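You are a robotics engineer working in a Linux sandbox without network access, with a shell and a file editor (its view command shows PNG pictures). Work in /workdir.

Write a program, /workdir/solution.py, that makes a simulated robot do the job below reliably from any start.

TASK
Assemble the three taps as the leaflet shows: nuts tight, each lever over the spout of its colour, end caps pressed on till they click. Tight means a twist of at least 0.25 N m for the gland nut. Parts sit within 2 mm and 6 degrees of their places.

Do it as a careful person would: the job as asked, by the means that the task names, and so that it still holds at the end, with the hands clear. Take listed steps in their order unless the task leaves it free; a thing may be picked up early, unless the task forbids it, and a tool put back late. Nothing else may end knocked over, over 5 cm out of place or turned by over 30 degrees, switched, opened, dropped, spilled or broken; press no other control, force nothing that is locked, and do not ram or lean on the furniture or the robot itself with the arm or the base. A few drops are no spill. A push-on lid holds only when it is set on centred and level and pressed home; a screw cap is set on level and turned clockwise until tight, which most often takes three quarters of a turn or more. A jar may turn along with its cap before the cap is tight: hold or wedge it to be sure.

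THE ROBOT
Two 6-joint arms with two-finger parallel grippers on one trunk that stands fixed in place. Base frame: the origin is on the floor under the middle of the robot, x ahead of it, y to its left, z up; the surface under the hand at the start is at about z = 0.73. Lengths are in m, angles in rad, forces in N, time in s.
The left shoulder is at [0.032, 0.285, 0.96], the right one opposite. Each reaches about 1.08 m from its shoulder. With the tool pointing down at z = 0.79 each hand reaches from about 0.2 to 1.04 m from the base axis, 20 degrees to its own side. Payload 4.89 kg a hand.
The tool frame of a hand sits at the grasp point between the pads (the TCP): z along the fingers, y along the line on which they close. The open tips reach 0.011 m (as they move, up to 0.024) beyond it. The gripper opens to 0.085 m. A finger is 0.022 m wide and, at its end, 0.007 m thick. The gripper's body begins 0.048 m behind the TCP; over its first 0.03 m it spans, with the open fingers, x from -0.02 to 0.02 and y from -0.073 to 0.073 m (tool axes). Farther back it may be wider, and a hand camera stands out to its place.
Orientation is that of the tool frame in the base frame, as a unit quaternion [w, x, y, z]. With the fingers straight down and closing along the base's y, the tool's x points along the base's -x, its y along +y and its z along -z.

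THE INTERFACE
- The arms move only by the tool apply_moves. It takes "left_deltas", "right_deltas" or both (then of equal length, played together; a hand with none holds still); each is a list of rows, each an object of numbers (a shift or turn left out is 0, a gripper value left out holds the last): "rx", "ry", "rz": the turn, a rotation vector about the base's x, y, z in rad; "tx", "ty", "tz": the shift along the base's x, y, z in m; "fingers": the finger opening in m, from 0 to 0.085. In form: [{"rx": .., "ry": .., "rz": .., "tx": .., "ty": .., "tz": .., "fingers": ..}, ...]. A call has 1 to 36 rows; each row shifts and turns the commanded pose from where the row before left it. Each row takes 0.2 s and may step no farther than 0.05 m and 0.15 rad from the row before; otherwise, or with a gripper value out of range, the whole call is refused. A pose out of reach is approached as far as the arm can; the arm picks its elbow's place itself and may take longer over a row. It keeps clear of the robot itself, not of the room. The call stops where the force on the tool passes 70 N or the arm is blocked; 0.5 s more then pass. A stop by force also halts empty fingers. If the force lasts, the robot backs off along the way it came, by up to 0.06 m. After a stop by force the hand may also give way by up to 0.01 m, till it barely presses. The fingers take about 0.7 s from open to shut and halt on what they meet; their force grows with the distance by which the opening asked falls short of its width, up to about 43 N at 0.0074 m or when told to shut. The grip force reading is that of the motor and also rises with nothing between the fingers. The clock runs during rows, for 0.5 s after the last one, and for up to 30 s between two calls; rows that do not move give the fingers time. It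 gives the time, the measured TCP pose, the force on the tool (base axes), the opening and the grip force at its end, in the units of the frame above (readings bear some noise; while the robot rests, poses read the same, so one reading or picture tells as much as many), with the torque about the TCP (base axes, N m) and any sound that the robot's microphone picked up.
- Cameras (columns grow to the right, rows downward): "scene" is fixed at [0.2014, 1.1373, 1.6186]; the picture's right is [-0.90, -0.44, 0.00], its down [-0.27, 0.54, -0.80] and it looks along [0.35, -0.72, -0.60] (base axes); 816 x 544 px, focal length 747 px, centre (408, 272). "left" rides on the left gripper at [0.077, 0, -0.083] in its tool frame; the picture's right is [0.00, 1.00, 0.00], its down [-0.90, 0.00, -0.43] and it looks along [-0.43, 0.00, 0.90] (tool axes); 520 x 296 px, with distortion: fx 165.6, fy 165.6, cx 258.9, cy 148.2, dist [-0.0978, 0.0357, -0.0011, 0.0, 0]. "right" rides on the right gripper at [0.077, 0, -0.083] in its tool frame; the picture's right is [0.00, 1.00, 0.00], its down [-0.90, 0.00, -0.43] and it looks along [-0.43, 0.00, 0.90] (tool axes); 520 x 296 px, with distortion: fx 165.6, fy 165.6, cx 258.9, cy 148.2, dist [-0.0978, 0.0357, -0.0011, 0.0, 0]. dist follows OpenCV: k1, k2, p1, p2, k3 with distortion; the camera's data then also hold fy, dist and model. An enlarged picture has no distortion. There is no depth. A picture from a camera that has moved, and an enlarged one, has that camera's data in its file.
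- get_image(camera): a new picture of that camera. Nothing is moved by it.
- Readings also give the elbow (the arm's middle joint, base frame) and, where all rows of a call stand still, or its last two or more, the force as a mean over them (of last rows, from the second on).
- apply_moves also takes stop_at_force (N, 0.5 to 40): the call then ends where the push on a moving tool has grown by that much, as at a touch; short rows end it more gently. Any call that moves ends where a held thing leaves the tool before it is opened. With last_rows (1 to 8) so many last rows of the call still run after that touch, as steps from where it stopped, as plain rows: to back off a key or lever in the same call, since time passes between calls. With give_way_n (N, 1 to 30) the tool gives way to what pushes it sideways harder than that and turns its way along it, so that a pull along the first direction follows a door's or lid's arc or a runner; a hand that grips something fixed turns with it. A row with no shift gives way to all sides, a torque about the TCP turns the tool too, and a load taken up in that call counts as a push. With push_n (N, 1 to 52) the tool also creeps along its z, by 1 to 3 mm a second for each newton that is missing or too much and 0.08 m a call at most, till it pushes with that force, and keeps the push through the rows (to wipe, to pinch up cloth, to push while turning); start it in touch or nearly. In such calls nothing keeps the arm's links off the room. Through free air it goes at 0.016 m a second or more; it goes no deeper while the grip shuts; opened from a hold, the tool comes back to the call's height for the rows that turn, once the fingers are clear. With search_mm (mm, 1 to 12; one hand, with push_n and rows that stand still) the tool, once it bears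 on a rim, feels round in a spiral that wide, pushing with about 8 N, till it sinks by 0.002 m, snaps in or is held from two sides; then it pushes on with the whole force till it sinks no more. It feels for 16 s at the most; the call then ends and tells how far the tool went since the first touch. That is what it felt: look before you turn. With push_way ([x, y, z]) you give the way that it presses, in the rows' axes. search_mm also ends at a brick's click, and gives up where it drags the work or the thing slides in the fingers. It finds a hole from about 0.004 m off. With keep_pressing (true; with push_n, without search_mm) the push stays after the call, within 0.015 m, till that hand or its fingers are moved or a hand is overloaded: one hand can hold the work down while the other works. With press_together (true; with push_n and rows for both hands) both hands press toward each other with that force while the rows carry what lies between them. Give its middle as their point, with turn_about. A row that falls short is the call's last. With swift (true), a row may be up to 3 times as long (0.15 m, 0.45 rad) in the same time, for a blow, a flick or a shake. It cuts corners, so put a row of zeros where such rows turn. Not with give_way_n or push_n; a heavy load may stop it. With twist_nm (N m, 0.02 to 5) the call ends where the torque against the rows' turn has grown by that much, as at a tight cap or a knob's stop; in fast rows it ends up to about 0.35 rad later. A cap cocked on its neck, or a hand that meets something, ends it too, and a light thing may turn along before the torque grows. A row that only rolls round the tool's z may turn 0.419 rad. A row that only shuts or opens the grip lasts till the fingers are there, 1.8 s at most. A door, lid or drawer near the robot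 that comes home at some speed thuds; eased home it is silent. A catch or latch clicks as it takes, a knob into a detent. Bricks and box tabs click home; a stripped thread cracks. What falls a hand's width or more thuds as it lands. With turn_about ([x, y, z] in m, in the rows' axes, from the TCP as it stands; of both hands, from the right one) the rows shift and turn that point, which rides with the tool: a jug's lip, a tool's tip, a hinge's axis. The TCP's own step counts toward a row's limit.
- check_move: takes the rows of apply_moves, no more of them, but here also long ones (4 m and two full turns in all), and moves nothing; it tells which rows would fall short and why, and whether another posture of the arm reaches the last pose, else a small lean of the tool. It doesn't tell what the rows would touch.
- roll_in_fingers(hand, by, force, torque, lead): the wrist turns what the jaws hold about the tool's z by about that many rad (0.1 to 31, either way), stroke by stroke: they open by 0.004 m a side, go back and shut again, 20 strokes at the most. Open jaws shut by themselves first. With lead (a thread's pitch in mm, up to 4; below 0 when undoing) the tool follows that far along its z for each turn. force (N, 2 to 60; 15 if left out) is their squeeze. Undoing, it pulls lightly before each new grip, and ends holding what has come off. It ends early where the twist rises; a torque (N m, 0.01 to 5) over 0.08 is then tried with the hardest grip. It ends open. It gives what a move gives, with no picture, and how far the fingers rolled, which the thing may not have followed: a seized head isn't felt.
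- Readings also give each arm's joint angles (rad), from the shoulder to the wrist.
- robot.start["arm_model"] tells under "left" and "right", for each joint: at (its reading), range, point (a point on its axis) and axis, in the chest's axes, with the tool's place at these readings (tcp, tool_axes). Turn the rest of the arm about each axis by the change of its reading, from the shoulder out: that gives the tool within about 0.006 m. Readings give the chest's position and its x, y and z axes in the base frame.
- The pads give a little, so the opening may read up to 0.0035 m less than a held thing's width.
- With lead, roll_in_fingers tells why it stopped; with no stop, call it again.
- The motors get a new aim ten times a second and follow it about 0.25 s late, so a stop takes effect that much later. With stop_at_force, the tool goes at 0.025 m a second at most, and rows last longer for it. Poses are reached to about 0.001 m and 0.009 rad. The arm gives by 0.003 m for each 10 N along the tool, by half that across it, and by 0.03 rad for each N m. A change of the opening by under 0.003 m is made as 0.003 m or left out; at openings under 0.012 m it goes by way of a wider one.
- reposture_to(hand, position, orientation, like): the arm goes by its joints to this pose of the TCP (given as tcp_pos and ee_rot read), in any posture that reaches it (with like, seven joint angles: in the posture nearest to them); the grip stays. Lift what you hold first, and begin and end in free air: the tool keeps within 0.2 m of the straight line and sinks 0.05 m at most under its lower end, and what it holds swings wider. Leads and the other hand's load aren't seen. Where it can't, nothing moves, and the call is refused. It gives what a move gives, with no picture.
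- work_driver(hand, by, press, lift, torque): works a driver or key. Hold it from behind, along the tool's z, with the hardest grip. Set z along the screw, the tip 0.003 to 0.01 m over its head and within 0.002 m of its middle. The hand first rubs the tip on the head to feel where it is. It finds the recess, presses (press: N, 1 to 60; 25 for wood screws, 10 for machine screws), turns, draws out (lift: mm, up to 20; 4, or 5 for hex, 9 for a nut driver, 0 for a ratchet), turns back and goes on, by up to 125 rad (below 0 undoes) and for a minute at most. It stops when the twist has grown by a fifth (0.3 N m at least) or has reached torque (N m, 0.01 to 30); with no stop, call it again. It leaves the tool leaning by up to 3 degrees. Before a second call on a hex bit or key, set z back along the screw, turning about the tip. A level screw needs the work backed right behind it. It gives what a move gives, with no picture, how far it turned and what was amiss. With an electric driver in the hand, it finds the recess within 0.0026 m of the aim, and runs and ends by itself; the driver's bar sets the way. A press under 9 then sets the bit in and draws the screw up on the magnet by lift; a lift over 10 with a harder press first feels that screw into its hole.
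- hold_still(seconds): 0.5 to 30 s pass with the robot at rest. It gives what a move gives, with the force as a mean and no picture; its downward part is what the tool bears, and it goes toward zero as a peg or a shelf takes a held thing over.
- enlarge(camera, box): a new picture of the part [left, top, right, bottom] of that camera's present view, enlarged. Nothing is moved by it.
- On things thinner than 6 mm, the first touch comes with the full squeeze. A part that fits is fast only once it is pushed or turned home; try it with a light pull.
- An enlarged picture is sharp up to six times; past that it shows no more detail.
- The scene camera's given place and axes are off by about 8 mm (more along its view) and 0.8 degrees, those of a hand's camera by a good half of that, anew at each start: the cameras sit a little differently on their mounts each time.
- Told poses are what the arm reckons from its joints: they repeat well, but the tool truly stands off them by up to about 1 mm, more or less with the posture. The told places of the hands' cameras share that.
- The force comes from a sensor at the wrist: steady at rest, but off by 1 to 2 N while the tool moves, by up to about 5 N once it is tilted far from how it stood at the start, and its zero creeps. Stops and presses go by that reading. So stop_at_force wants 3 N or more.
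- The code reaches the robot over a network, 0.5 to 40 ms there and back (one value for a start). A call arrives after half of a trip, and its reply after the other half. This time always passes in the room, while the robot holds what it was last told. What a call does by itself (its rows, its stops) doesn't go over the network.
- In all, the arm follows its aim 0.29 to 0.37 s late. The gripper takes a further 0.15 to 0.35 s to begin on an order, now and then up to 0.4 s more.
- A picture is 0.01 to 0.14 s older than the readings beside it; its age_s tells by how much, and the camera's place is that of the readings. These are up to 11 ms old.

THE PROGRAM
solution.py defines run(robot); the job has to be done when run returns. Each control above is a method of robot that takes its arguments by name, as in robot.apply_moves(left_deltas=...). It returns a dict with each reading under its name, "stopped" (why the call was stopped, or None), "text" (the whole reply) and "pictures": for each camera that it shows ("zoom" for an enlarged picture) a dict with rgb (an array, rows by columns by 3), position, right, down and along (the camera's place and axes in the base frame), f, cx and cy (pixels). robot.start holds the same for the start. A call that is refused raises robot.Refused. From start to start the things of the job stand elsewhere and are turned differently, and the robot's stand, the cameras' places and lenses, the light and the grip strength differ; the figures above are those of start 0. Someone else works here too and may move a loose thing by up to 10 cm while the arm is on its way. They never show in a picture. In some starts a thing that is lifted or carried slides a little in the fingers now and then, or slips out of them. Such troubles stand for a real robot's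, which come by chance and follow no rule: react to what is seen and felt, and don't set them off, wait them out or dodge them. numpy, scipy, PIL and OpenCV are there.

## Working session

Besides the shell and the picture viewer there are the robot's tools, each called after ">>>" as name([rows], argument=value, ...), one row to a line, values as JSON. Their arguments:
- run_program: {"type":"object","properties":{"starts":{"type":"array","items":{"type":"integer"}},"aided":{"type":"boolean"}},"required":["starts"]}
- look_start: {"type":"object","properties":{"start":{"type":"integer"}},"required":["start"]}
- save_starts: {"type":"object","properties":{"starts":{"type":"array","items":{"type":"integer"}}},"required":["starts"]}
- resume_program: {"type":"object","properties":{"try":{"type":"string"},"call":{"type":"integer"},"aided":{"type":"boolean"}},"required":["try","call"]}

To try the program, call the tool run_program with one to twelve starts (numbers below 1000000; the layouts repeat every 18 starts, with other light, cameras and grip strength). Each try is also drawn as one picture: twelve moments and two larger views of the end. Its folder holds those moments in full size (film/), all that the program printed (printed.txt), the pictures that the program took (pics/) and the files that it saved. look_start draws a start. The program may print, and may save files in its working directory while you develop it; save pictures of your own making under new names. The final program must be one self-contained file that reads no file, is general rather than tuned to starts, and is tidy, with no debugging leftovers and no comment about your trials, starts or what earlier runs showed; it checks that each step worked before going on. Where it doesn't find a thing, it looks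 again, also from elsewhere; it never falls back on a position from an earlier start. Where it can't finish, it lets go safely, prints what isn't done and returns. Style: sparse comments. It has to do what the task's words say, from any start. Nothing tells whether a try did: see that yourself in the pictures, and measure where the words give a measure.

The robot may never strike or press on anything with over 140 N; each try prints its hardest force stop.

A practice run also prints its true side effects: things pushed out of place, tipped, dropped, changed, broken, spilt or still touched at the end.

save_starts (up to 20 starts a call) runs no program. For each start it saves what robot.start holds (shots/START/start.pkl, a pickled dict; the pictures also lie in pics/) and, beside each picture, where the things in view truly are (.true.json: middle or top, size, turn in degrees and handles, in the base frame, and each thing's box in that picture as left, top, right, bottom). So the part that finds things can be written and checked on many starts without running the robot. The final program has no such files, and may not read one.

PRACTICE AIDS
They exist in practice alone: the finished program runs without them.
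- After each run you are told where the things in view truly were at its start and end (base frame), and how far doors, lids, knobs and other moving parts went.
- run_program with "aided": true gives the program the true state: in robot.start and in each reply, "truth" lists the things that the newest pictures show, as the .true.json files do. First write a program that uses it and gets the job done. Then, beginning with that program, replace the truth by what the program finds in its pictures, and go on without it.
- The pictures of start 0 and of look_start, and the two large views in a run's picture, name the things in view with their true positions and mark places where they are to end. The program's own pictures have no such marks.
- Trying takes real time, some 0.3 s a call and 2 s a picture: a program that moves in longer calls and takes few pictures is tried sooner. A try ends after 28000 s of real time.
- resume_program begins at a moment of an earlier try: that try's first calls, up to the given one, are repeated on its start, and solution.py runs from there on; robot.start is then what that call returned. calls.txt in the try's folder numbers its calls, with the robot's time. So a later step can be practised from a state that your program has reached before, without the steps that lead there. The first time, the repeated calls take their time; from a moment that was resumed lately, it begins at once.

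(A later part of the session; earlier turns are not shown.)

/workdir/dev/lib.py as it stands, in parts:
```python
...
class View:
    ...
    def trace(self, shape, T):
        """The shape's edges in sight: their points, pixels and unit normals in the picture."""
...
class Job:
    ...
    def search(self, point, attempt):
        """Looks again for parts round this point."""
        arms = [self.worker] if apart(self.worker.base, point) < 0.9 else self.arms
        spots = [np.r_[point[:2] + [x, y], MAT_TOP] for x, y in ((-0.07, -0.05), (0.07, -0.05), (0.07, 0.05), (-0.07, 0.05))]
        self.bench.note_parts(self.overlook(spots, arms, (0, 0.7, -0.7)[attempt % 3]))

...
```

```bash
cd /workdir && cat > dev/fits.py <<'E'
import sys,re,glob
# fits.py RUN: one line per fitted part
for d in sorted(glob.glob(f'/workdir/runs/{sys.argv[1]}*/trace.txt')):
    print('==',d.split('/')[-2]); s={}
    for l in open(d):
        if 'MOUNT' in l: s={'name':' '.join(l.split('real')[0].split()[2:])[-11:],'n':0}
        m=re.search(r'pick (\w+) facing (\S+)',l)
        if m: s['pick']=m[2]
        m=re.search(r'held \[(.*?)\].*tilt (\S+) score (\S+)',l)
        if m: s['held']=' '.join(m[1].split())+' t'+m[2]+' s'+m[3]
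        m=re.search(r"stop_at_force': 5.0\} foot \[(.*?)\]",l)
        if m: s['touch']=' '.join(m[1].split())
        m=re.search(r"push_n': 8.*\} foot \[(.*?)\] F \[(.*?)\]",l)
        if m: s['push']=' '.join(m[1].split())+' F '+' '.join(m[2].split()); s['n']+=1+10*('search' in l)
        m=re.search(r"rolled: ([\d.]+)",l)
        if m: s['roll']=round(s.get('roll',0)+float(m[1]),1)
        if 'snap' in l: s['snap']='snap'
        m=re.search(r"seated.* off \[(.*?)\] rot \[(.*?)\] s(\S+)",l)
        if m: print(' | '.join(str(v) for v in s.values()),'| seat',' '.join(m[1].split()),m[2].split()[2],m[3])
E
python3 dev/fits.py 013
```

```text
== 013_start114
cartridge 0 | 1 | -0 | -0.2 0.4 54.3 t0.2 s0.65 | 0.6 -0.3 -26.7 | 0.8 -0.2 -26.8 F -1.8 0.5 6.8 | seat -0.3 -0.1 0.9 -0.2 1.29
cartridge 1 | 4 | 15 | -0.8 0.5 54.4 t0.8 s0.65 | 0.2 -0.6 -7.1 | 0.3 -0.5 -26.2 F 3.2 -0.3 6.3 | seat -0.3 -0.1 1. -0.4 1.30
cartridge 2 | 5 | -0 | -0.4 0.4 54.3 t0.3 s0.68 | 1. -0.8 -3.3 | 1.1 -1.2 -26.9 F 0.7 -1.8 6.7 | seat -0.2 -0.1 1.2 0.1 1.16
ling ring 0 | 4 | 15 | 1.4 0.6 24.2 t0.5 s0.66 | 0.2 -0.1 24.1 | 0.6 0.2 1.3 F -1.9 1.5 7.8 | seat -0. -0.3 0.6 -0. 0.95
ling ring 1 | 1 | 15 | 1. 0.6 24.8 t0.7 s0.63 | -0.3 0.3 1. | -0. 0.4 0.9 F -1.2 0.4 8. | seat -0.4 -0.1 0.4 0. 0.91
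ling ring 2 | 1 | 0 | 0.5 0.6 24.4 t0.7 s0.62 | -0.4 0.3 1.7 | -0.3 0.2 1.6 F -0.5 0.9 7.3 | seat -0.2 -0.6 0.8 0. 0.96
gland nut 0 | 1 | 0 | 0.6 0.6 24.9 t1.1 s0.71 | 0.2 0.6 -3.4 | 0.1 0.6 -3.4 F -1. 1. 7.5 | 19.3 | seat -0.4 0.9 -0.7 -0. 1.03
gland nut 1 | 1 | 15 | 0.9 0.7 24.8 t0.8 s0.73 | 0. 0.3 -3.2 | 0. 0.3 -3.3 F -1.6 0.3 7.5 | 19.4 | seat 0.1 0.6 -0.4 -0. 1.02
gland nut 2 | 1 | -15 | -0.4 0.7 25. t0.9 s0.69 | 0.1 0.1 -2.9 | 0.1 0.1 -2.9 F -1.5 0.8 7.8 | 19.8 | seat -0.4 0.3 -0.3 0. 0.95
collar 0 | 1 | -45 | -0.5 0.7 25.1 t0.7 s0.74 | 0.4 -0.2 11.7 | 0.3 -0.2 11.7 F 1. 1. 8. | seat -0.4 -0. -0.4 0. 1.22
collar 1 | 1 | -45 | -0.9 0.6 24.9 t0.1 s0.74 | 0.3 -0.2 12. | 0.4 -0.2 11.9 F -2.3 0.1 8.9 | seat -0.4 -0.3 -0.3 -0. 1.23
collar 2 | 0 | seat -0.8 0.5 -3.3 -0. 0.31
lever 0 | 14 | 25 | 1. 0.7 26.2 t1.4 s0.73 | 0.1 -1.2 44.4 | 0.7 -2.3 25.4 F -0.7 0.2 6.6 | seat 0.4 0.3 0.6 -0.4 1.09
lever 1 | 3 | 25 | 0.1 0.7 25.5 t0.5 s0.78 | -0.2 -0.8 35. | -0. -0.7 24.2 F -0.7 -3.4 6.7 | seat -0.1 0.4 0.6 -1.8 1.04
end cap 0 | 2 | -15 | -0.9 0.7 26.4 t0.2 s0.66 | 0.4 0. 44.1 | 0.5 -0.2 39.4 F 0.1 -2.7 7.4 | snap | seat 0.4 -0.6 -0.5 0. 0.85
end cap 1 | 2 | -30 | -0.4 0.7 27.1 t0.4 s0.67 | 0.8 -0.3 44.1 | 1.2 -0.1 39.9 F -1.2 -0.1 7.5 | snap | seat 0.3 -0.3 -0.4 -0. 0.82
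```

```bash
cd /workdir && grep -A26 "MOUNT lever 0" runs/013_start114/trace.txt | tail -15 | cut -c1-260; grep "tap True\|tap False" runs/013_start114/trace.txt | awk '{$1=$1};1' | cut -c1-70
```

```text
  1636   pick left facing 25 pitch 0 open 40 cost 0.11
  1640     {'stop_at_force': 5} tcp [ 724.3 -102.2  763.4] F [ 0.1 -0.3  1.7] o 40.4 g 0 
  1642     {'fingers': 0.0} tcp [ 724.2 -102.2  763.4] F [ 0.1 -0.4  2.3] o 27.2 g 37 
  1643     {'stop_at_force': 12} z 749.9 F [ 0.  -0.4  1. ] o 27.2 g 37 
  1644   held [ 0.3  0.7 26. ] d [0.5 0.7 0.1] tilt 0.4 score 0.74
  1650   tap True off [-0.4 -0.1 -0. ] rot [-0.   0.  -0.1] score 0.83
  1650   held [ 1.   0.7 26.2] d [0.6 0.  0.3] tilt 1.4 score 0.73
  1658     {'stop_at_force': 5.0} foot [ 0.1 -1.2 44.4] F [ 0.2 -1.5  0.9] o 26.8 g 36 ['stopped in row 5 (left hand): touch']
  1660     {'push_n': 8} foot [-0.1 -0.8 38.3] F [-1.2 -4.3  4. ] o 26.8 g 37 
  1662     {'push_n': 8} foot [ 0.3 -1.3 37.7] F [-1.4 -4.   7.6] o 26.8 g 37 
  1665     {'push_n': 8, 'search_mm': 3} foot [ 0.6 -2.3 25.5] F [-0.2 -0.2  2.9] o 26.8 g 37 ['the left tool went since the first touch: [0.0002, -0.0013, -0.012]', 'stopped in row 5 (left hand): it sank and bears again, or is held from two sides; the command
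  1666     {'push_n': 8} foot [ 0.7 -2.3 25.4] F [-0.7  0.2  6.6] o 26.8 g 37 
  1668     {'fingers': 0.04} foot [ 0.7 -2.2 25.5] F [ 0.  -0.5  2.1] o 39.6 g 0 
  1670   seated 1 off [0.4 0.3 0.6] rot [ 1.3  0.2 -0.4] s1.09
  1670 MOUNT lever 1  real 1723 cpu 443
239 tap True off [0.1 0. 0. ] rot [ 0. -0. 0.] score 0.88
275 tap True off [ 0.1 -0. -0. ] rot [ 0. 0. -0.] score 0.85
467 tap True off [-0.4 0.1 0. ] rot [-0. 0. 0.] score 0.80
506 tap True off [-0.1 -0.4 0.1] rot [ 0. -0. 0.3] score 0.74
545 tap True off [-0.4 0.1 0. ] rot [ 0. -0. -0.4] score 0.71
602 tap True off [0.2 0.1 0. ] rot [-0. 0. 0.4] score 0.74
681 tap True off [ 0.3 -0.2 0. ] rot [-0. -0. 0.1] score 0.69
816 tap True off [-0.1 -0. 0.1] rot [ 0. 0. -0.4] score 0.69
949 tap True off [ 0. -0.3 0. ] rot [-0. 0. 0.4] score 0.68
1127 tap True off [-0.5 0.7 -0. ] rot [0. 0. 0.3] score 0.70
1209 tap True off [ 0. -0.1 -0. ] rot [0. 0. 0.4] score 0.67
1650 tap True off [-0.4 -0.1 -0. ] rot [-0. 0. -0.1] score 0.83
1730 tap True off [-0.2 0.1 -0.1] rot [-0. -0. 0.1] score 0.84
1769 tap True off [0.5 0.3 0. ] rot [ 0. 0. -3.1] score 0.69
1805 tap True off [ 0. 0.1 -0. ] rot [ 0. -0. -3.6] score 0.69
```

```bash
cd /workdir && wc -l src/*.py && cat src/10_geometry.py src/20_vision.py
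```

```text
  105 src/10_geometry.py
  180 src/20_vision.py
  121 src/30_shapes.py
  308 src/35_parts.py
  219 src/40_arm.py
  277 src/50_bench.py
  584 src/60_job.py
 1794 total
import contextlib
import functools
import itertools
import math
import re
from collections import namedtuple

import cv2
import numpy as np
from scipy.optimize import least_squares
from scipy.spatial import KDTree
from scipy.spatial.transform import Rotation

MM = 0.001
DEG = math.pi / 180
UP = np.array([0.0, 0.0, 1.0])


class Trouble(Exception):
    """A step did not work."""


class Missing(Trouble):
    """A thing has to be looked for, round the points that follow the message or else everywhere."""


# ---------------------------------------------------------------- poses (4 x 4)

def pose(place=(0, 0, 0), axes=None):
    T = np.eye(4)
    T[:3, 3] = place
    if axes is not None:
        T[:3, :3] = axes
    return T


def turn(vector):
    return cv2.Rodrigues(np.array(vector, float))[0]


def turn_vector(axes):
    return Rotation.from_matrix(axes[:3, :3]).as_rotvec()


def spin(angle):
    return turn([0, 0, angle])


def carry(T, points):
    return np.asarray(points, float) @ T[:3, :3].T + T[:3, 3]


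def shifted(T, by):
    return pose(T[:3, 3] + by, T[:3, :3])


def turned(T, axes, about):
    return pose(about + axes @ (T[:3, 3] - about), axes @ T[:3, :3])


def along(angle):
    return np.array([math.cos(angle), math.sin(angle), 0.0])


def heading(vector):
    return math.atan2(vector[1], vector[0])


def wrapped(angle, period=2 * math.pi):
    return (angle + period / 2) % period - period / 2


def between(a, b):
    return math.atan2(np.linalg.norm(np.cross(a, b)), a @ b)


def aligning(a, b):
    """The shortest turn that takes direction a to direction b."""
    axis = np.cross(a, b)
    return turn(axis * between(a, b) / max(np.linalg.norm(axis), 1e-12))


def apart(a, b):
    return math.hypot(a[0] - b[0], a[1] - b[1])


def downward(facing, lean=0.0):
    """Tool axes: the camera looks out along `facing`, and the fingers lean that way by `lean`."""
    return spin(facing) @ turn([0, -lean, 0]) @ np.diag([-1.0, 1.0, -1.0])


def frame(y, z):
    """Axes with this y, and with z as near to the given one as that allows."""
    x = np.cross(y, z)
    x, y = x / np.linalg.norm(x), y / np.linalg.norm(y)
    return np.array([x, y, np.cross(x, y)]).T


def facing_of(tool):
    return heading(-tool[:3, 0])


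def inverse(T):
    return np.linalg.inv(T)


# ---------------------------------------------------------------- pictures and edge fitting

class View:
    """An enlarged picture and its camera, corrected by the measured error of the mount."""

    def __init__(self, picture, mount, camera=np.eye(4)):
        self.rgb = picture["rgb"].astype(np.float32)
        self.smooth = cv2.GaussianBlur(self.rgb, (0, 0), 0.8)
        self.size = np.array(self.rgb.shape[1::-1])
        self.f = picture["f"]
        self.centre = np.array([picture["cx"], picture["cy"]]) - 0.5
        self.told = camera_pose(picture)
        self.tool = self.told @ inverse(camera)
        self.hiders = []
        self.fields = {}
        self.mount = mount
        self.remount(mount)

    def remount(self, mount):
        T = self.told @ pose(mount[:3], turn(mount[3:]))
        self.eye, self.axes = T[:3, 3], T[:3, :3]

    def pixel(self, points):
        q = (points - self.eye) @ self.axes
        return q[..., :2] / np.maximum(q[..., 2:], 1e-3) * self.f + self.centre

    def ray(self, uv):
        xy = (uv - self.centre) / self.f
        return np.concatenate([xy, np.ones_like(xy[..., :1])], -1) @ self.axes.T

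    def on_level(self, uv, z):
        ray = self.ray(uv)
        return self.eye + ray * (z - self.eye[2]) / np.minimum(ray[..., 2:], -1e-3)

    def scale(self, point):
        """Pixels to the metre at that point."""
        return self.f / max((point - self.eye) @ self.axes[:, 2], 1e-3)

    def shows(self, uv, margin=3):
        return ((uv > margin) & (uv < self.size - 1 - margin)).all(-1)

    def sample(self, uv):
        uv = uv.astype(np.float32)
        return cv2.remap(self.smooth, uv[..., 0], uv[..., 1], cv2.INTER_LINEAR, borderMode=cv2.BORDER_REPLICATE)

    def field(self, shrink):
        if shrink not in self.fields:
            size = self.size // shrink
            whole = self.rgb[:size[1] * shrink, :size[0] * shrink]
            self.fields[shrink] = edge_field(cv2.resize(whole, tuple(size), interpolation=cv2.INTER_AREA))
        return self.fields[shrink]

    def trace(self, shape, T):
        """The shape's edges in sight: their points, pixels and unit normals in the picture."""
        points, ways = shape.edges(T, self.eye)
        uv = self.pixel(points)
        step = self.pixel(points + 1e-4 * ways) - uv
        length = np.linalg.norm(step, axis=1)
        keep = self.shows(uv) & (length > 0.3e-4 * self.scale(T[:3, 3]))
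        keep[keep] = unhidden(points[keep], self.eye, self.hiders)
        return points[keep], uv[keep], step[keep][:, ::-1] * [1, -1] / length[keep, None]


def unhidden(points, eye, hiders):
    seen = np.ones(len(points), bool)
    for shape, T in hiders:
        seen &= ~shape.hides(carry(inverse(T), points), carry(inverse(T), eye))
    return seen


def camera_pose(picture):
    axes = np.array([picture["right"], picture["down"], picture["along"]]).T
    return pose(picture["position"], Rotation.from_matrix(axes).as_matrix())


def edge_field(image, valid=None):
    """Complex picture: the size is near 1 on a clear edge, the angle twice that of its normal."""
    image = cv2.GaussianBlur(image, (0, 0), 0.8)
    slope = (cv2.Sobel(image, -1, 1, 0) + 1j * cv2.Sobel(image, -1, 0, 1)) / 8
    square, energy = (slope * slope).sum(2), (np.abs(slope) ** 2).sum(2)
    parts = cv2.GaussianBlur(np.dstack([square.real, square.imag, energy]).astype(np.float32), (0, 0), 0.8)
    grain = np.percentile(parts[..., 2] if valid is None else parts[..., 2][valid], 35)
    floor = 2.5 * grain + 0.3 + 0.15 * cv2.GaussianBlur(parts[..., 2], (0, 0), 3)
    return ((parts[..., 0] + 1j * parts[..., 1]) / (parts[..., 2] + floor)).astype(np.complex64)


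def doubled(normals):
    return ((normals[:, 0] - 1j * normals[:, 1]) ** 2).astype(np.complex64)


def agreement(shape, T, views):
    """How much of the shape's edges the pictures show, from about 0 to 1."""
    total, count = 0.0, 0
    for view in views:
        _, uv, normals = view.trace(shape, T)
        u, v = np.rint(uv).astype(int).T
        total += (view.field(1)[v, u] * doubled(normals)).real.sum()
        count += max(len(uv), shape.least)
    return total / count


def slide(shape, T, view, reach):
    """The best shift of the shape across the picture: its score and the pixel of the shape's origin."""
    scale = view.scale(T[:3, 3])
    shrink = max(1, round(scale * 0.55 * MM))
    field = view.field(shrink)
    _, uv, normals = view.trace(shape, T)
    origin = view.pixel(T[:3, 3])
    if len(uv) < shape.least / 2:
        return 0.0, origin
    stride = 1 + len(uv) // 160
    u, v = np.rint((uv[::stride] + 0.5) / shrink - 0.5).astype(int).T
    span = math.ceil(reach * scale / shrink)
    windows = np.lib.stride_tricks.sliding_window_view(np.pad(field, span + 1), (2 * span + 1,) * 2)
    scores = np.tensordot(doubled(normals[::stride]), windows[v + 1, u + 1], 1).real
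    row, column = np.unravel_index(scores.argmax(), scores.shape)
    return scores.max() / max(len(u), shape.least / stride), origin + shrink * np.array([column - span, row - span])


def nearest_edges(view, uv, normals, span):
    """For each point, the distance along its normal to the likeliest edge, and that edge's weight."""
    steps = np.arange(-span - 2, span + 3)
    line = uv[:, None] + steps[:, None] * normals[:, None]
    sideways = normals[:, None, ::-1] * [1, -1]
    colours = sum(view.sample(line + k * sideways) for k in (-3, -1.5, 0, 1.5, 3)) / 5
    slope = np.linalg.norm(colours[:, 2:] - colours[:, :-2], axis=2) / 2
    before, at, after = slope[:, :-2], slope[:, 1:-1], slope[:, 2:]
    merit = np.sqrt(at) * ((at >= before) & (at > after)) * np.exp(-0.7 * (steps[2:-2] / span) ** 2)
    pick = np.arange(len(uv)), merit.argmax(1)
    fraction = 0.5 * (before[pick] - after[pick]) / np.minimum(before[pick] - 2 * at[pick] + after[pick], -1e-6)
    weight = (merit[pick] > 0) * at[pick] ** 2 / (at[pick] ** 2 + 9)
    return steps[2:-2][pick[1]] + np.clip(fraction, -0.5, 0.5), weight


def refine(shape, T, views, play, prior):
    """Draws the shape onto the edges. `play` is the spread round `prior`, in shifts and turns of its own axes."""
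    for span in (1.0, 0.8, 0.6, 0.5, 0.4, 0.3, 0.3, 0.3):
        rows, gaps, weights = [], [], []
        for view in views:
            points, uv, normals = view.trace(shape, T)
            if not len(uv):
                continue
            scale = view.scale(T[:3, 3])
            gap, weight = nearest_edges(view, uv, normals, max(2, round(span * MM * scale)))
            q = (points - view.eye) @ view.axes
            pull = np.c_[normals, -(normals * q[:, :2]).sum(1) / q[:, 2]] * view.f / q[:, 2:] @ view.axes.T
            rows.append(np.c_[pull @ T[:3, :3], np.cross(points - T[:3, 3], pull) @ T[:3, :3]])
            gaps.append(gap)
            weights.append(weight)
        if not rows:
            break
        rows, gaps, weights = np.vstack(rows), np.concatenate(gaps), np.concatenate(weights)
        offset = inverse(T) @ prior
        back = np.r_[offset[:3, 3], turn_vector(offset)]
        stiffness = np.diag(1 / np.square(play))
        step = np.zeros(6)
        for softness in (12, 6, 3):
            w = 0.1 * weights / (1 + ((gaps - rows @ step) / (softness * span * 0.7)) ** 2)
            step = np.linalg.solve(rows.T @ (rows * w[:, None]) + stiffness, rows.T @ (w * gaps) + stiffness @ back)
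        T = T @ pose(step[:3], turn(step[3:]))
    return T


def locate(shape, guesses, views, reach, play, tries=4):
    """Searches within `reach` of each guessed pose; gives the best pose and its agreement."""
    starts = []
    for guess in guesses:
        normal = guess[:3, :3] @ np.diag(np.square(0.5 * MM / np.array(play[:3]))) @ guess[:3, :3].T
        score, target = 0.0, normal @ guess[:3, 3]
        for view in views:
            share, uv = slide(shape, guess, view, reach)
            ray = view.ray(uv) / np.linalg.norm(view.ray(uv))
            across = np.eye(3) - np.outer(ray, ray)
            score, normal, target = score + share, normal + across, target + across @ view.eye
        starts.append((score, pose(np.linalg.solve(normal, target), guess[:3, :3]), guess))
    starts.sort(key=lambda start: -start[0])
    fits = [refine(shape, T, views, play, guess) for _, T, guess in starts[:tries]]
    scores = [agreement(shape, T, views) for T in fits]
    return fits[int(np.argmax(scores))], max(scores)
```

```bash
cd /workdir && cat src/30_shapes.py src/35_parts.py
```

```text
# ---------------------------------------------------------------- the things' shapes (given in mm)

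class Shape:
    """Edges to look for, and the solids that can hide them.

    tubes: (inner radius, outer radius, z0, z1); blocks: (x0, x1, y0, y1, z0, z1);
    lines: polylines; walls: (radius, z0, z1), whose outline depends on the view.
    """

    def __init__(self, tubes=(), blocks=(), lines=(), walls=()):
        self.tubes = np.array(tubes, float).reshape(-1, 4) * MM
        self.blocks = np.array(blocks, float).reshape(-1, 3, 2) * MM
        self.walls = np.array(walls, float).reshape(-1, 3) * MM
        self.points, self.ways = np.zeros((2, 0, 3))
        for line in lines:
            for a, b in itertools.pairwise(np.array(line, float)):
                length = np.linalg.norm(b - a)
                count = max(1, round(length))
                shares = (np.arange(count)[:, None] + 0.5) / count
                self.points = np.r_[self.points, (a + shares * (b - a)) * MM]
                self.ways = np.r_[self.ways, [(b - a) / length] * count]
        self.least = max(20, len(self.points) // 4)

    def under(self, other, z):
        """This shape with another one standing on it, its foot at height z."""
        both = Shape()
        both.tubes = np.r_[self.tubes, other.tubes + [0, 0, z, z]]
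        both.blocks = np.r_[self.blocks, other.blocks + z * UP[:, None]]
        both.walls = np.r_[self.walls, other.walls + [0, z, z]]
        both.points, both.ways = np.r_[self.points, other.points + z * UP], np.r_[self.ways, other.ways]
        both.least = other.least
        return both

    def hides(self, points, eye):
        """Whether the solids lie between each point and the eye, all in the shape's axes."""
        rays = eye - points
        rays /= np.linalg.norm(rays, axis=1)[:, None]
        hidden = np.zeros(len(points), bool)
        skin = 0.25 * MM
        with np.errstate(divide="ignore", invalid="ignore"):
            for block in self.blocks:
                ends = np.sort((block + [skin, -skin] - points[..., None]) / rays[..., None], 2)
                hidden |= np.maximum(ends[..., 0].max(1), 0) < ends[..., 1].min(1)
            flat = (rays[:, :2] ** 2).sum(1)
            nearest = -(points[:, :2] * rays[:, :2]).sum(1) / flat
            for inner, outer, z0, z1 in self.tubes:
                ends = np.sort((np.array([z0 + skin, z1 - skin]) - points[:, 2:]) / rays[:, 2:], 1)
                ends[:, 0] = np.maximum(ends[:, 0], 0)
                ranges = np.c_[ends, np.clip(nearest, ends[:, 0], ends[:, 1])]
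                radii = np.linalg.norm(points[:, None, :2] + ranges[..., None] * rays[:, None, :2], axis=2)
                hidden |= (ends[:, 0] < ends[:, 1]) & (radii.min(1) < outer - skin) & (radii.max(1) > inner + skin)
        return hidden

    def edges(self, T, eye):
        eye = carry(inverse(T), eye)
        points, ways = [self.points], [self.ways]
        for radius, z0, z1 in self.walls:
            if math.hypot(*eye[:2]) > 1.5 * radius:
                heights = np.arange(z0 + MM / 2, z1, MM)[:, None]
                for side in (-1, 1):
                    angle = heading(eye) + side * math.acos(radius / math.hypot(*eye[:2]))
                    points.append(radius * along(angle) + heights * UP)
                    ways.append(np.tile(UP, (len(heights), 1)))
        points, ways = np.vstack(points), np.vstack(ways)
        seen = ~self.hides(points, eye)
        return carry(T, points[seen]), ways[seen] @ T[:3, :3].T


def arc(radius, z, first=0.0, last=360.0, centre=(0, 0)):
    angles = np.radians(np.linspace(first, last, 2 + round(abs(last - first) * DEG * radius)))
    return np.c_[centre[0] + radius * np.cos(angles), centre[1] + radius * np.sin(angles), np.full_like(angles, z)]


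def rectangle(x0, x1, y0, y1, z):
    return [(x0, y0, z), (x1, y0, z), (x1, y1, z), (x0, y1, z), (x0, y0, z)]


def lever_outline(z):
    half = np.r_[[(0, 13.4, z)], arc(6.1, z, 90, 0, (7.3, 7.3)), arc(2.8, z, 0, -90, (10.6, -10.7)),
                 [(7.5, -13.5, z)], arc(5.5, z, 0, -90, (2, -46.6)), [(0, -52.1, z)]]
    return [half, half * [-1, 1, 1]]


SIGNS = (-1, 1)
SPINDLE = ([arc(7.9, 50), arc(7.1, 51.3), rectangle(-3.8, 3.8, -3.8, 3.8, 64.9), arc(2, 72.7)]
           + [[(3.8 * a, 3.8 * b, 51.3), (3.8 * a, 3.8 * b, 64.9)] for a in SIGNS for b in SIGNS])
LUGS = ([[(12 * a, -2.3, z), (15.6 * a, -2.3, z), (15.6 * a, 2.3, z), (12 * a, 2.3, z)]
         for a in SIGNS for z in (21.5, 25.7)]
        + [[(15.6 * a, 2.3 * b, 21.5), (15.6 * a, 2.3 * b, 25.7)] for a in SIGNS for b in SIGNS])
RING_EDGES = [arc(14.5, 0.4), arc(14.5, 7.3), arc(9.6, 7.8), arc(8.7, 6.7), arc(8.7, 0.8)]

# Each part has its origin in the middle of its foot; the lever's is under its socket, with the handle along -y.
CARTRIDGE = Shape(tubes=[(0, 11.8, 0, 26.2), (0, 7.9, 26, 50.5), (0, 2.8, 64.5, 72.4)],
                  blocks=[(-3.8, 3.8, -3.8, 3.8, 50, 64.9), (-15.6, 15.6, -2.3, 2.3, 21.5, 25.7)],
                  lines=[arc(11.8, 0), arc(11.8, 26.2), arc(7.9, 26.3)] + SPINDLE + LUGS,
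                  walls=[(11.8, 0, 26), (7.9, 26.5, 50), (2.8, 65, 71)])
RING = Shape(tubes=[(8.9, 14.5, 0, 7.6)], walls=[(14.5, 0.5, 7)], lines=RING_EDGES)
NUT = Shape(tubes=[(8.9, 21.2, 16.5, 20), (17, 21.4, 0, 17)], walls=[(21.7, 0.5, 17)],
            lines=[arc(21.1, 19.8), arc(8.9, 19.8), arc(21.6, 0.4), arc(17, 0)])
COLLAR = Shape(tubes=[(8.6, 19, 0, 8), (8.6, 14.9, 7, 11)], walls=[(19, 0.5, 7.5)],
               lines=[arc(8.6, 11), arc(14.9, 11), arc(19, 7.9), arc(19, 0), arc(8.8, 0)])
LEVER = Shape(blocks=[(-13.4, 13.4, -10.7, 7.3, 0, 13.3), (-11.4, 11.4, -13, 11.4, 0, 13.3),
                      (-7.5, 7.5, -46.6, 13.4, 0, 13.3), (-5.5, 5.5, -51, 0, 0, 13.3)],
              lines=lever_outline(0.3) + lever_outline(13.3))
CAP = Shape(tubes=[(0, 9.6, 0, 9.2), (0, 8, 9, 10.8)], walls=[(9.7, 0.5, 9)],
            lines=[arc(8, 10.8), arc(9.6, 9.2), arc(9.7, 0.3)])
# A housing's origin is in the middle of its rim, with the slots along x and the spout along -y.
HOUSING = Shape(tubes=[(13.75, 16.5, -13, 0), (12.6, 19, -60, -13)],
                lines=[arc(r, 0, a + 16, a + 164) for r in (16.5, 13.75) for a in (0, 180)])
# The bar's origin is that of its middle housing; its blocks are the plate, pipe, brackets, housings and spouts.
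BAR = Shape(blocks=[(-165, 165, -76, 44, -88, -79), (-172, 172, -14, 14, -88, -50)]
            + [(x - 8, x + 8, -22, 22, -88, -42) for x in (-140, 140)]
            + [(x - 19, x + 19, -19, 19, -88, -13) for x in (-95, 0, 95)]
            + [(x - 10, x + 10, -70, 0, -70, -28) for x in (-95, 0, 95)])
PLATE = BAR.blocks[0]


def oval_ring(width):
    """The ring, squeezed to this width along y."""
    return Shape(tubes=[(8.9, 13, 0, 7.6)], lines=[edge * [1, width / 0.029, 1] for edge in RING_EDGES])


# ---------------------------------------------------------------- the parts

TABLE, MAT_TOP, PLATE_TOP, RIM_TOP = 0.730, 0.7375, 0.7463, 0.8253
PITCH = 0.095
FLIP = turn([math.pi, 0, 0])
ON_SIDE = turn([0, math.pi / 2, 0])


def leanings(*angles):
    return [np.eye(3)] + [turn(angle * DEG * along(k * 45 * DEG)) for angle in angles for k in range(8)]


def headings(axes, count, span=2 * math.pi):
    return [spin(k * span / count) @ axes for k in range(count)]


class Kind:
    """A sort of part, measured in mm.

    width and waist: where the pads hold it; seat: its foot's height over the rim once it is fitted;
    usual: the agreement of a good fit; face: points that show its colour;
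    rests and upsets: the common ways for it to lie, and those after a fall.
    """

    def __init__(self, name, shape, width, waist, seat, usual, face, rests=None, upsets=None):
        self.name, self.shape, self.usual, self.keyed = name, shape, usual, rests is not None
        self.width, self.waist, self.seat, self.face = width * MM, np.array(waist) * MM, seat * MM, np.array(face) * MM
        self.rests = leanings(25) if rests is None else rests
        self.upsets = [FLIP] + headings(ON_SIDE, 16) if upsets is None else upsets
        self.height = shape.points[:, 2].max()
        self.middle = (shape.points.min(0) + shape.points.max(0)) / 2
        self.size = np.linalg.norm(shape.points - self.middle, axis=1).max()


KINDS = CARTRIDGES, RINGS, NUTS, COLLARS, LEVERS, CAPS = (
    Kind("cartridge", CARTRIDGE, 15.8, (28.5, 50), -27.3, 0.52, [(0, 0, z) for z in range(44, 64, 3)],
         headings(np.eye(3), 4, math.pi) + headings(turn([0, 92 * DEG, 0]) @ spin(60 * DEG), 48), []),
    Kind("sealing ring", RING, 28.5, (0, 7.5), 0, 0.74, arc(12, 7.6), upsets=headings(ON_SIDE, 8, math.pi)),
    Kind("gland nut", NUT, 43, (1, 19), -7, 0.8, arc(15, 19.8)),
    Kind("collar", COLLAR, 38, (0, 8), 12.5, 0.7, arc(11.7, 11)),
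    Kind("lever", LEVER, 27, (0, 13), 24.7, 0.78, [(x, y, 4) for x in (-5.5, 0, 5.5) for y in range(-45, 10, 5)],
         headings(np.eye(3), 48), headings(ON_SIDE, 48)),
    Kind("end cap", CAP, 19.4, (0, 9), 38.5, 0.9, arc(4, 10.8)))
STACKS = list(itertools.accumulate(KINDS, lambda stack, kind: stack.under(kind.shape, kind.seat), initial=HOUSING))


class Part:
    """A loose part as the views show it."""

    def __init__(self, kind, T, views):
        self.kind, self.T = kind, T
        self.score = agreement(kind.shape, T, views) / kind.usual
        face = colours(views, carry(T, kind.face))
        around = colours(views, self.middle + arc(kind.size / MM + 6, 0) * MM)
        self.tint = tint(np.median(face, 0))
        self.shade = np.median(face.max(1)) / np.median(around.max(1))
        self.mottle = np.percentile(np.abs(tint(face) - self.tint).sum(1), 60)
        self.warmth = max(np.percentile(warmth(face), [20, 80]), key=abs)

    @property
    def middle(self):
        return carry(self.T, self.kind.middle)

    @property
    def tilt(self):
        return between(self.T[:3, 2], UP)

    @property
    def colour(self):
        return "orange" if self.warmth > 0.19 else "blue" if self.warmth < -0.12 else "white"

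    def looks_right(self):
        red, green, blue = self.tint
        brass, greenish = brassy(self.tint), green - max(red, blue) > 0.06
        if self.kind is LEVERS:
            return self.mottle < 0.15 and not greenish
        if self.kind in (CARTRIDGES, NUTS):
            return brass
        return not brass and not greenish and (self.kind is not RINGS or self.shade < 0.8)

    def core(self):
        ends = [[0, 0, 0.007], [0, -0.045, 0.007]] if self.kind is LEVERS else [[0, 0, 0], [0, 0, self.kind.height]]
        return carry(self.T, np.linspace(*ends, 8))

    def overlaps(self, other):
        gaps = np.linalg.norm(self.core()[:, None, :2] - other.core()[:, :2], axis=2)
        return gaps.min() < 0.35 * (self.kind.width + other.kind.width)


def colours(views, points):
    return np.vstack([view.sample(view.pixel(points)[None])[0] for view in views]) + 2


def tint(colour):
    """The shares of red, green and blue."""
    return colour / colour.sum(-1, keepdims=True)


def warmth(colour):
    return tint(colour) @ [1, 0, -1]


def brassy(colour):
    return (warmth(colour) > 0.1) & (tint(colour) @ [0, 1, -1] > 0.06)


# ---------------------------------------------------------------- searching from above

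STEP = 1.4 * MM


def stencil(shape, T):
    """The shape's edges from above, in layers: the height and the kernel of each."""
    points, ways = shape.edges(T, 0.35 * UP)
    flat = np.linalg.norm(ways[:, :2], axis=1) > 0.7
    points, ways = points[flat], ways[flat]
    weights = doubled(ways[:, 1::-1] * [1, -1] / np.linalg.norm(ways[:, :2], axis=1)[:, None]) / len(points)
    layer = (points[:, 2].max() - points[:, 2]) // (0.016 if np.ptp(points[:, 2]) > 0.04 else 1)
    half = math.ceil(np.abs(points[:, :2]).max() / STEP) + 1
    layers = []
    for inside in (layer == k for k in set(layer)):
        kernel = np.zeros((2 * half + 1,) * 2, np.complex64)
        np.add.at(kernel, tuple(np.rint(points[inside, 1::-1].T / STEP).astype(int) + half), weights[inside])
        layers.append((points[inside, 2].mean(), np.dstack([kernel.real, -kernel.imag])))
    return T, layers


@functools.cache
def stencils(kind, upset):
    poses = [pose(-axes @ kind.middle * [1, 1, 0] - (kind.shape.points @ axes[2]).min() * UP, axes)
             for axes in kind.rests + kind.upsets * upset]
    return [stencil(kind.shape, T) for T in poses]


class Plan:
    """A view redrawn as if from straight above."""

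    def __init__(self, view):
        self.view, self.fields = view, {}
        corners = view.on_level(view.size * np.array([[0, 0], [1, 0], [0, 1], [1, 1]]), MAT_TOP)[:, :2]
        middle = view.on_level(view.size / 2, MAT_TOP)[:2]
        corners = np.clip(corners, middle - 0.3, middle + 0.3)
        self.grid = np.dstack(np.meshgrid(*(np.arange(a, b, STEP) for a, b in zip(corners.min(0), corners.max(0)))))

    def image(self, z):
        uv = self.view.pixel(np.dstack([self.grid, np.full(self.grid.shape[:2], z)]))
        return self.view.sample(uv), self.view.shows(uv)

    def field(self, z):
        level = round(z / 0.004)
        if level not in self.fields:
            image, valid = self.image(level * 0.004)
            field = edge_field(image, valid) * valid
            self.fields[level] = np.dstack([field.real, field.imag])
        return self.fields[level]

    def green(self):
        """The points that the mat covers."""
        image, valid = self.image(MAT_TOP)
        red, green, blue = tint(cv2.blur(image, (3, 3)) + 4).transpose(2, 0, 1)
        mask = (valid & (green - np.maximum(red, blue) > 0.045)).astype(np.uint8)
        mask = cv2.morphologyEx(mask, cv2.MORPH_OPEN, np.ones((13, 13)))
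        _, labels, stats, _ = cv2.connectedComponentsWithStats(mask)
        return self.grid[(mask > 0) & (stats[labels, cv2.CC_STAT_AREA] > 0.15 * mask.sum())]

    def spindles(self, floor, allowed):
        """Poses of standing cartridges, one under each small patch of brass."""
        image, valid = self.image(floor + 0.054)
        mask = (valid & brassy(cv2.blur(image, (3, 3)) + 2)).astype(np.uint8)
        _, _, stats, middles = cv2.connectedComponentsWithStats(mask)
        areas = stats[:, cv2.CC_STAT_AREA] * (STEP / MM) ** 2
        cells = [(round(v), round(u)) for u, v in middles[(areas > 80) & (areas < 900)]]
        return [pose([*self.grid[cell], floor]) for cell in cells if allowed[cell]]

    def peaks(self, patterns, floor, count, allowed=True):
        """The likeliest poses of a shape that lies on the floor as one of the stencils shows it."""
        best, which = np.full(self.grid.shape[:2], -1, np.float32), np.zeros(self.grid.shape[:2], int)
        for index, (_, layers) in enumerate(patterns):
            heat = 0
            for height, kernel in layers:
                padded = cv2.copyMakeBorder(self.field(floor + height), *[len(kernel) // 2] * 4, cv2.BORDER_CONSTANT)
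                heat = heat + cv2.matchTemplate(padded, kernel, cv2.TM_CCORR)
            which[heat > best] = index
            best = np.maximum(best, heat)
        found, best = [], best * allowed
        while len(found) < count and best.max() > 0.17:
            at = np.unravel_index(best.argmax(), best.shape)
            found.append(shifted(patterns[which[at]][0], np.r_[self.grid[at], floor]))
            cv2.circle(best, (int(at[1]), int(at[0])), round(0.016 / STEP), -1, -1)
        return found


class Mat:
    """The mat's rectangle, whose x axis runs across it away from the robot, and the bar on it."""

    def __init__(self, points):
        self.bar = None
        self.fit(points)

    def fit(self, points):
        centre, _, angle = cv2.minAreaRect(points.astype(np.float32))
        self.T = pose([*centre, MAT_TOP], spin(wrapped(angle * DEG, math.pi / 2)))
        self.half = np.abs((points - centre) @ self.T[:2, :2]).max(0)

    def local(self, points):
        return (points[..., :2] - self.T[:2, 3]) @ self.T[:2, :2]

    def beyond(self, points):
        """How far the points lie outside the mat."""
        return (np.abs(self.local(points)) - self.half).max(-1)

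    def floor(self, points):
        level = np.where(self.beyond(points) < 0.002, MAT_TOP, TABLE)
        if self.bar is not None:
            local = (points[..., :2] - self.bar[:2, 3]) @ self.bar[:2, :2]
            level = np.where(((local > PLATE[:2, 0]) & (local < PLATE[:2, 1])).all(-1), PLATE_TOP, level)
        return level

    def rests(self, kind, T):
        """The poses like T in which a part can lie there: level, or sloping off an edge."""
        middle = carry(T, kind.middle)
        if abs(T[2, 2]) > 0.5:
            T = turned(T, aligning(T[:3, 2], UP * np.sign(T[2, 2])), middle)
        low = carry(T, kind.shape.points)[:, 2].min()
        poses = [shifted(T, (self.floor(middle) - low) * UP)]
        local = self.local(middle)
        for axis in (0, 1):
            if -0.008 < abs(local[axis]) - self.half[axis] < kind.size + 0.004 and not (kind is CARTRIDGES and T[2, 2] > 0.5):
                hinge = np.cross(UP, self.T[:3, axis] * np.sign(local[axis]))
                for slope in (9, 16, 23, 30):
                    sloping = turned(T, turn(hinge * slope * DEG), middle)
                    poses.append(shifted(sloping, (TABLE - carry(sloping, kind.shape.points)[:, 2].min()) * UP))
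        return poses


def turnings(kind, T, fallen):
    """The pose, and those that look much like it from above."""
    middle = carry(T, kind.middle)
    if kind is CARTRIDGES:
        return [T @ pose(axes=axes) for axes in headings(np.eye(3), 12, math.pi)]
    if fallen and kind is not RINGS or abs(T[2, 2]) < 0.5:
        return [T, turned(T, turn(math.pi * T[:3, 1]), middle)]
    return [T]


def spot(view, bench):
    """The parts still needed that the view may show; those that fell may also lie on the bar's plate."""
    plan, parts = Plan(view), []
    for kind in filter(bench.needed, KINDS):
        fallen = kind in bench.fallen
        for floor in [MAT_TOP - 0.002] + [PLATE_TOP] * fallen:
            allowed = bench.vacant(plan.grid, floor, kind.height, view.eye)
            peaks = plan.peaks(stencils(kind, fallen), floor, 8, allowed) if allowed.any() else []
            for peak in peaks + (plan.spindles(floor, allowed) if kind is CARTRIDGES else []):
                if Part(kind, peak, [view]).looks_right():
                    guesses = [rest for T in turnings(kind, peak, fallen) for rest in bench.mat.rests(kind, T)]
                    play = [0.01, 0.01, 0.002, 0.02, 0.02, 0.1] if peak[2, 2] > 0.5 else [0.004] * 3 + [0.05] * 3
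                    parts.append(Part(kind, locate(kind.shape, guesses, [view], 5 * MM, play, 2)[0], [view]))
    return [part for part in parts if part.score > 0.6 and part.looks_right()]


def measure(part, views, bench):
    """The part as these close views show it, or None if they do not."""
    kind = part.kind
    guesses = [rest for T in turnings(kind, part.T, kind in bench.fallen) for rest in bench.mat.rests(kind, T)]
    if kind is not CARTRIDGES:
        guesses += [turned(guesses[0], axes, part.middle) for axes in leanings(15)[1:]]
    T, _ = locate(kind.shape, guesses + [part.T], views, 0.014, [0.02, 0.02, 0.003, 0.15, 0.15, 0.2], 6)
    if abs(T[2, 2]) > math.cos(4 * DEG):
        level = turned(T, aligning(T[:3, 2], UP * np.sign(T[2, 2])), carry(T, kind.middle))
        T = refine(kind.shape, level, views, [0.02, 0.02, 0.003, 1e-4, 1e-4, 0.2], level)
    seen = Part(kind, T, views)
    agreed = min(agreement(kind.shape, T, [view]) for view in views) > 0.45 * kind.usual
    return seen if agreed and seen.score > 0.65 and seen.looks_right() else None


def centred(kind, T):
    """A part's pose in the tool's axes, once the pads have drawn it square between them."""
    waist = carry(T, kind.waist.mean() * UP)
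    T = turned(T, aligning(T[:3, 2], T[:3, 2] * [1, 0, 1]), waist)
    if kind is LEVERS:
        T = turned(T, aligning(T[:3, 0], T[:3, 0] * [0, 1, 0]), waist)
    elif not kind.keyed:
        T = pose(T[:3, 3], frame(np.array([0.0, 1.0, 0.0]), T[:3, 2]))
    return shifted(T, [0, -waist[1], 0])


def measure_held(kind, held, opening, view):
    """The held part's pose in the tool's axes and its agreement; it may have slid or swung since."""
    shape, tool = oval_ring(opening) if kind is RINGS else kind.shape, view.tool
    play = [0.01, 0.01, 0.0008, 0.02, 0.02, 0.05]
    T, score = locate(shape, [tool @ held], [view], 0.008, play)
    waist = carry(held, kind.waist.mean() * UP)
    others = [tool @ shifted(turned(held, turn([0, swing * DEG, 0]), waist), slip * MM * UP)
              for swing in (0, 5, -5, 10, -10, 17, -17, 26, -26) for slip in (0, 2.5, -2.5, 5, 8)]
    other, other_score = locate(shape, others[1:], [view], 0.012, play, 6)
    if other_score > score + 0.04:
        T, score = other, other_score
    return inverse(tool) @ T, score


def rough_mat(picture):
    """The mat as the scene camera shows it."""
    plan = Plan(View(picture, np.zeros(6)))
    plan.grid = np.dstack(np.meshgrid(np.arange(0.3, 1.25, STEP), np.arange(-0.95, 0.95, STEP)))
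    return Mat(plan.green())
```

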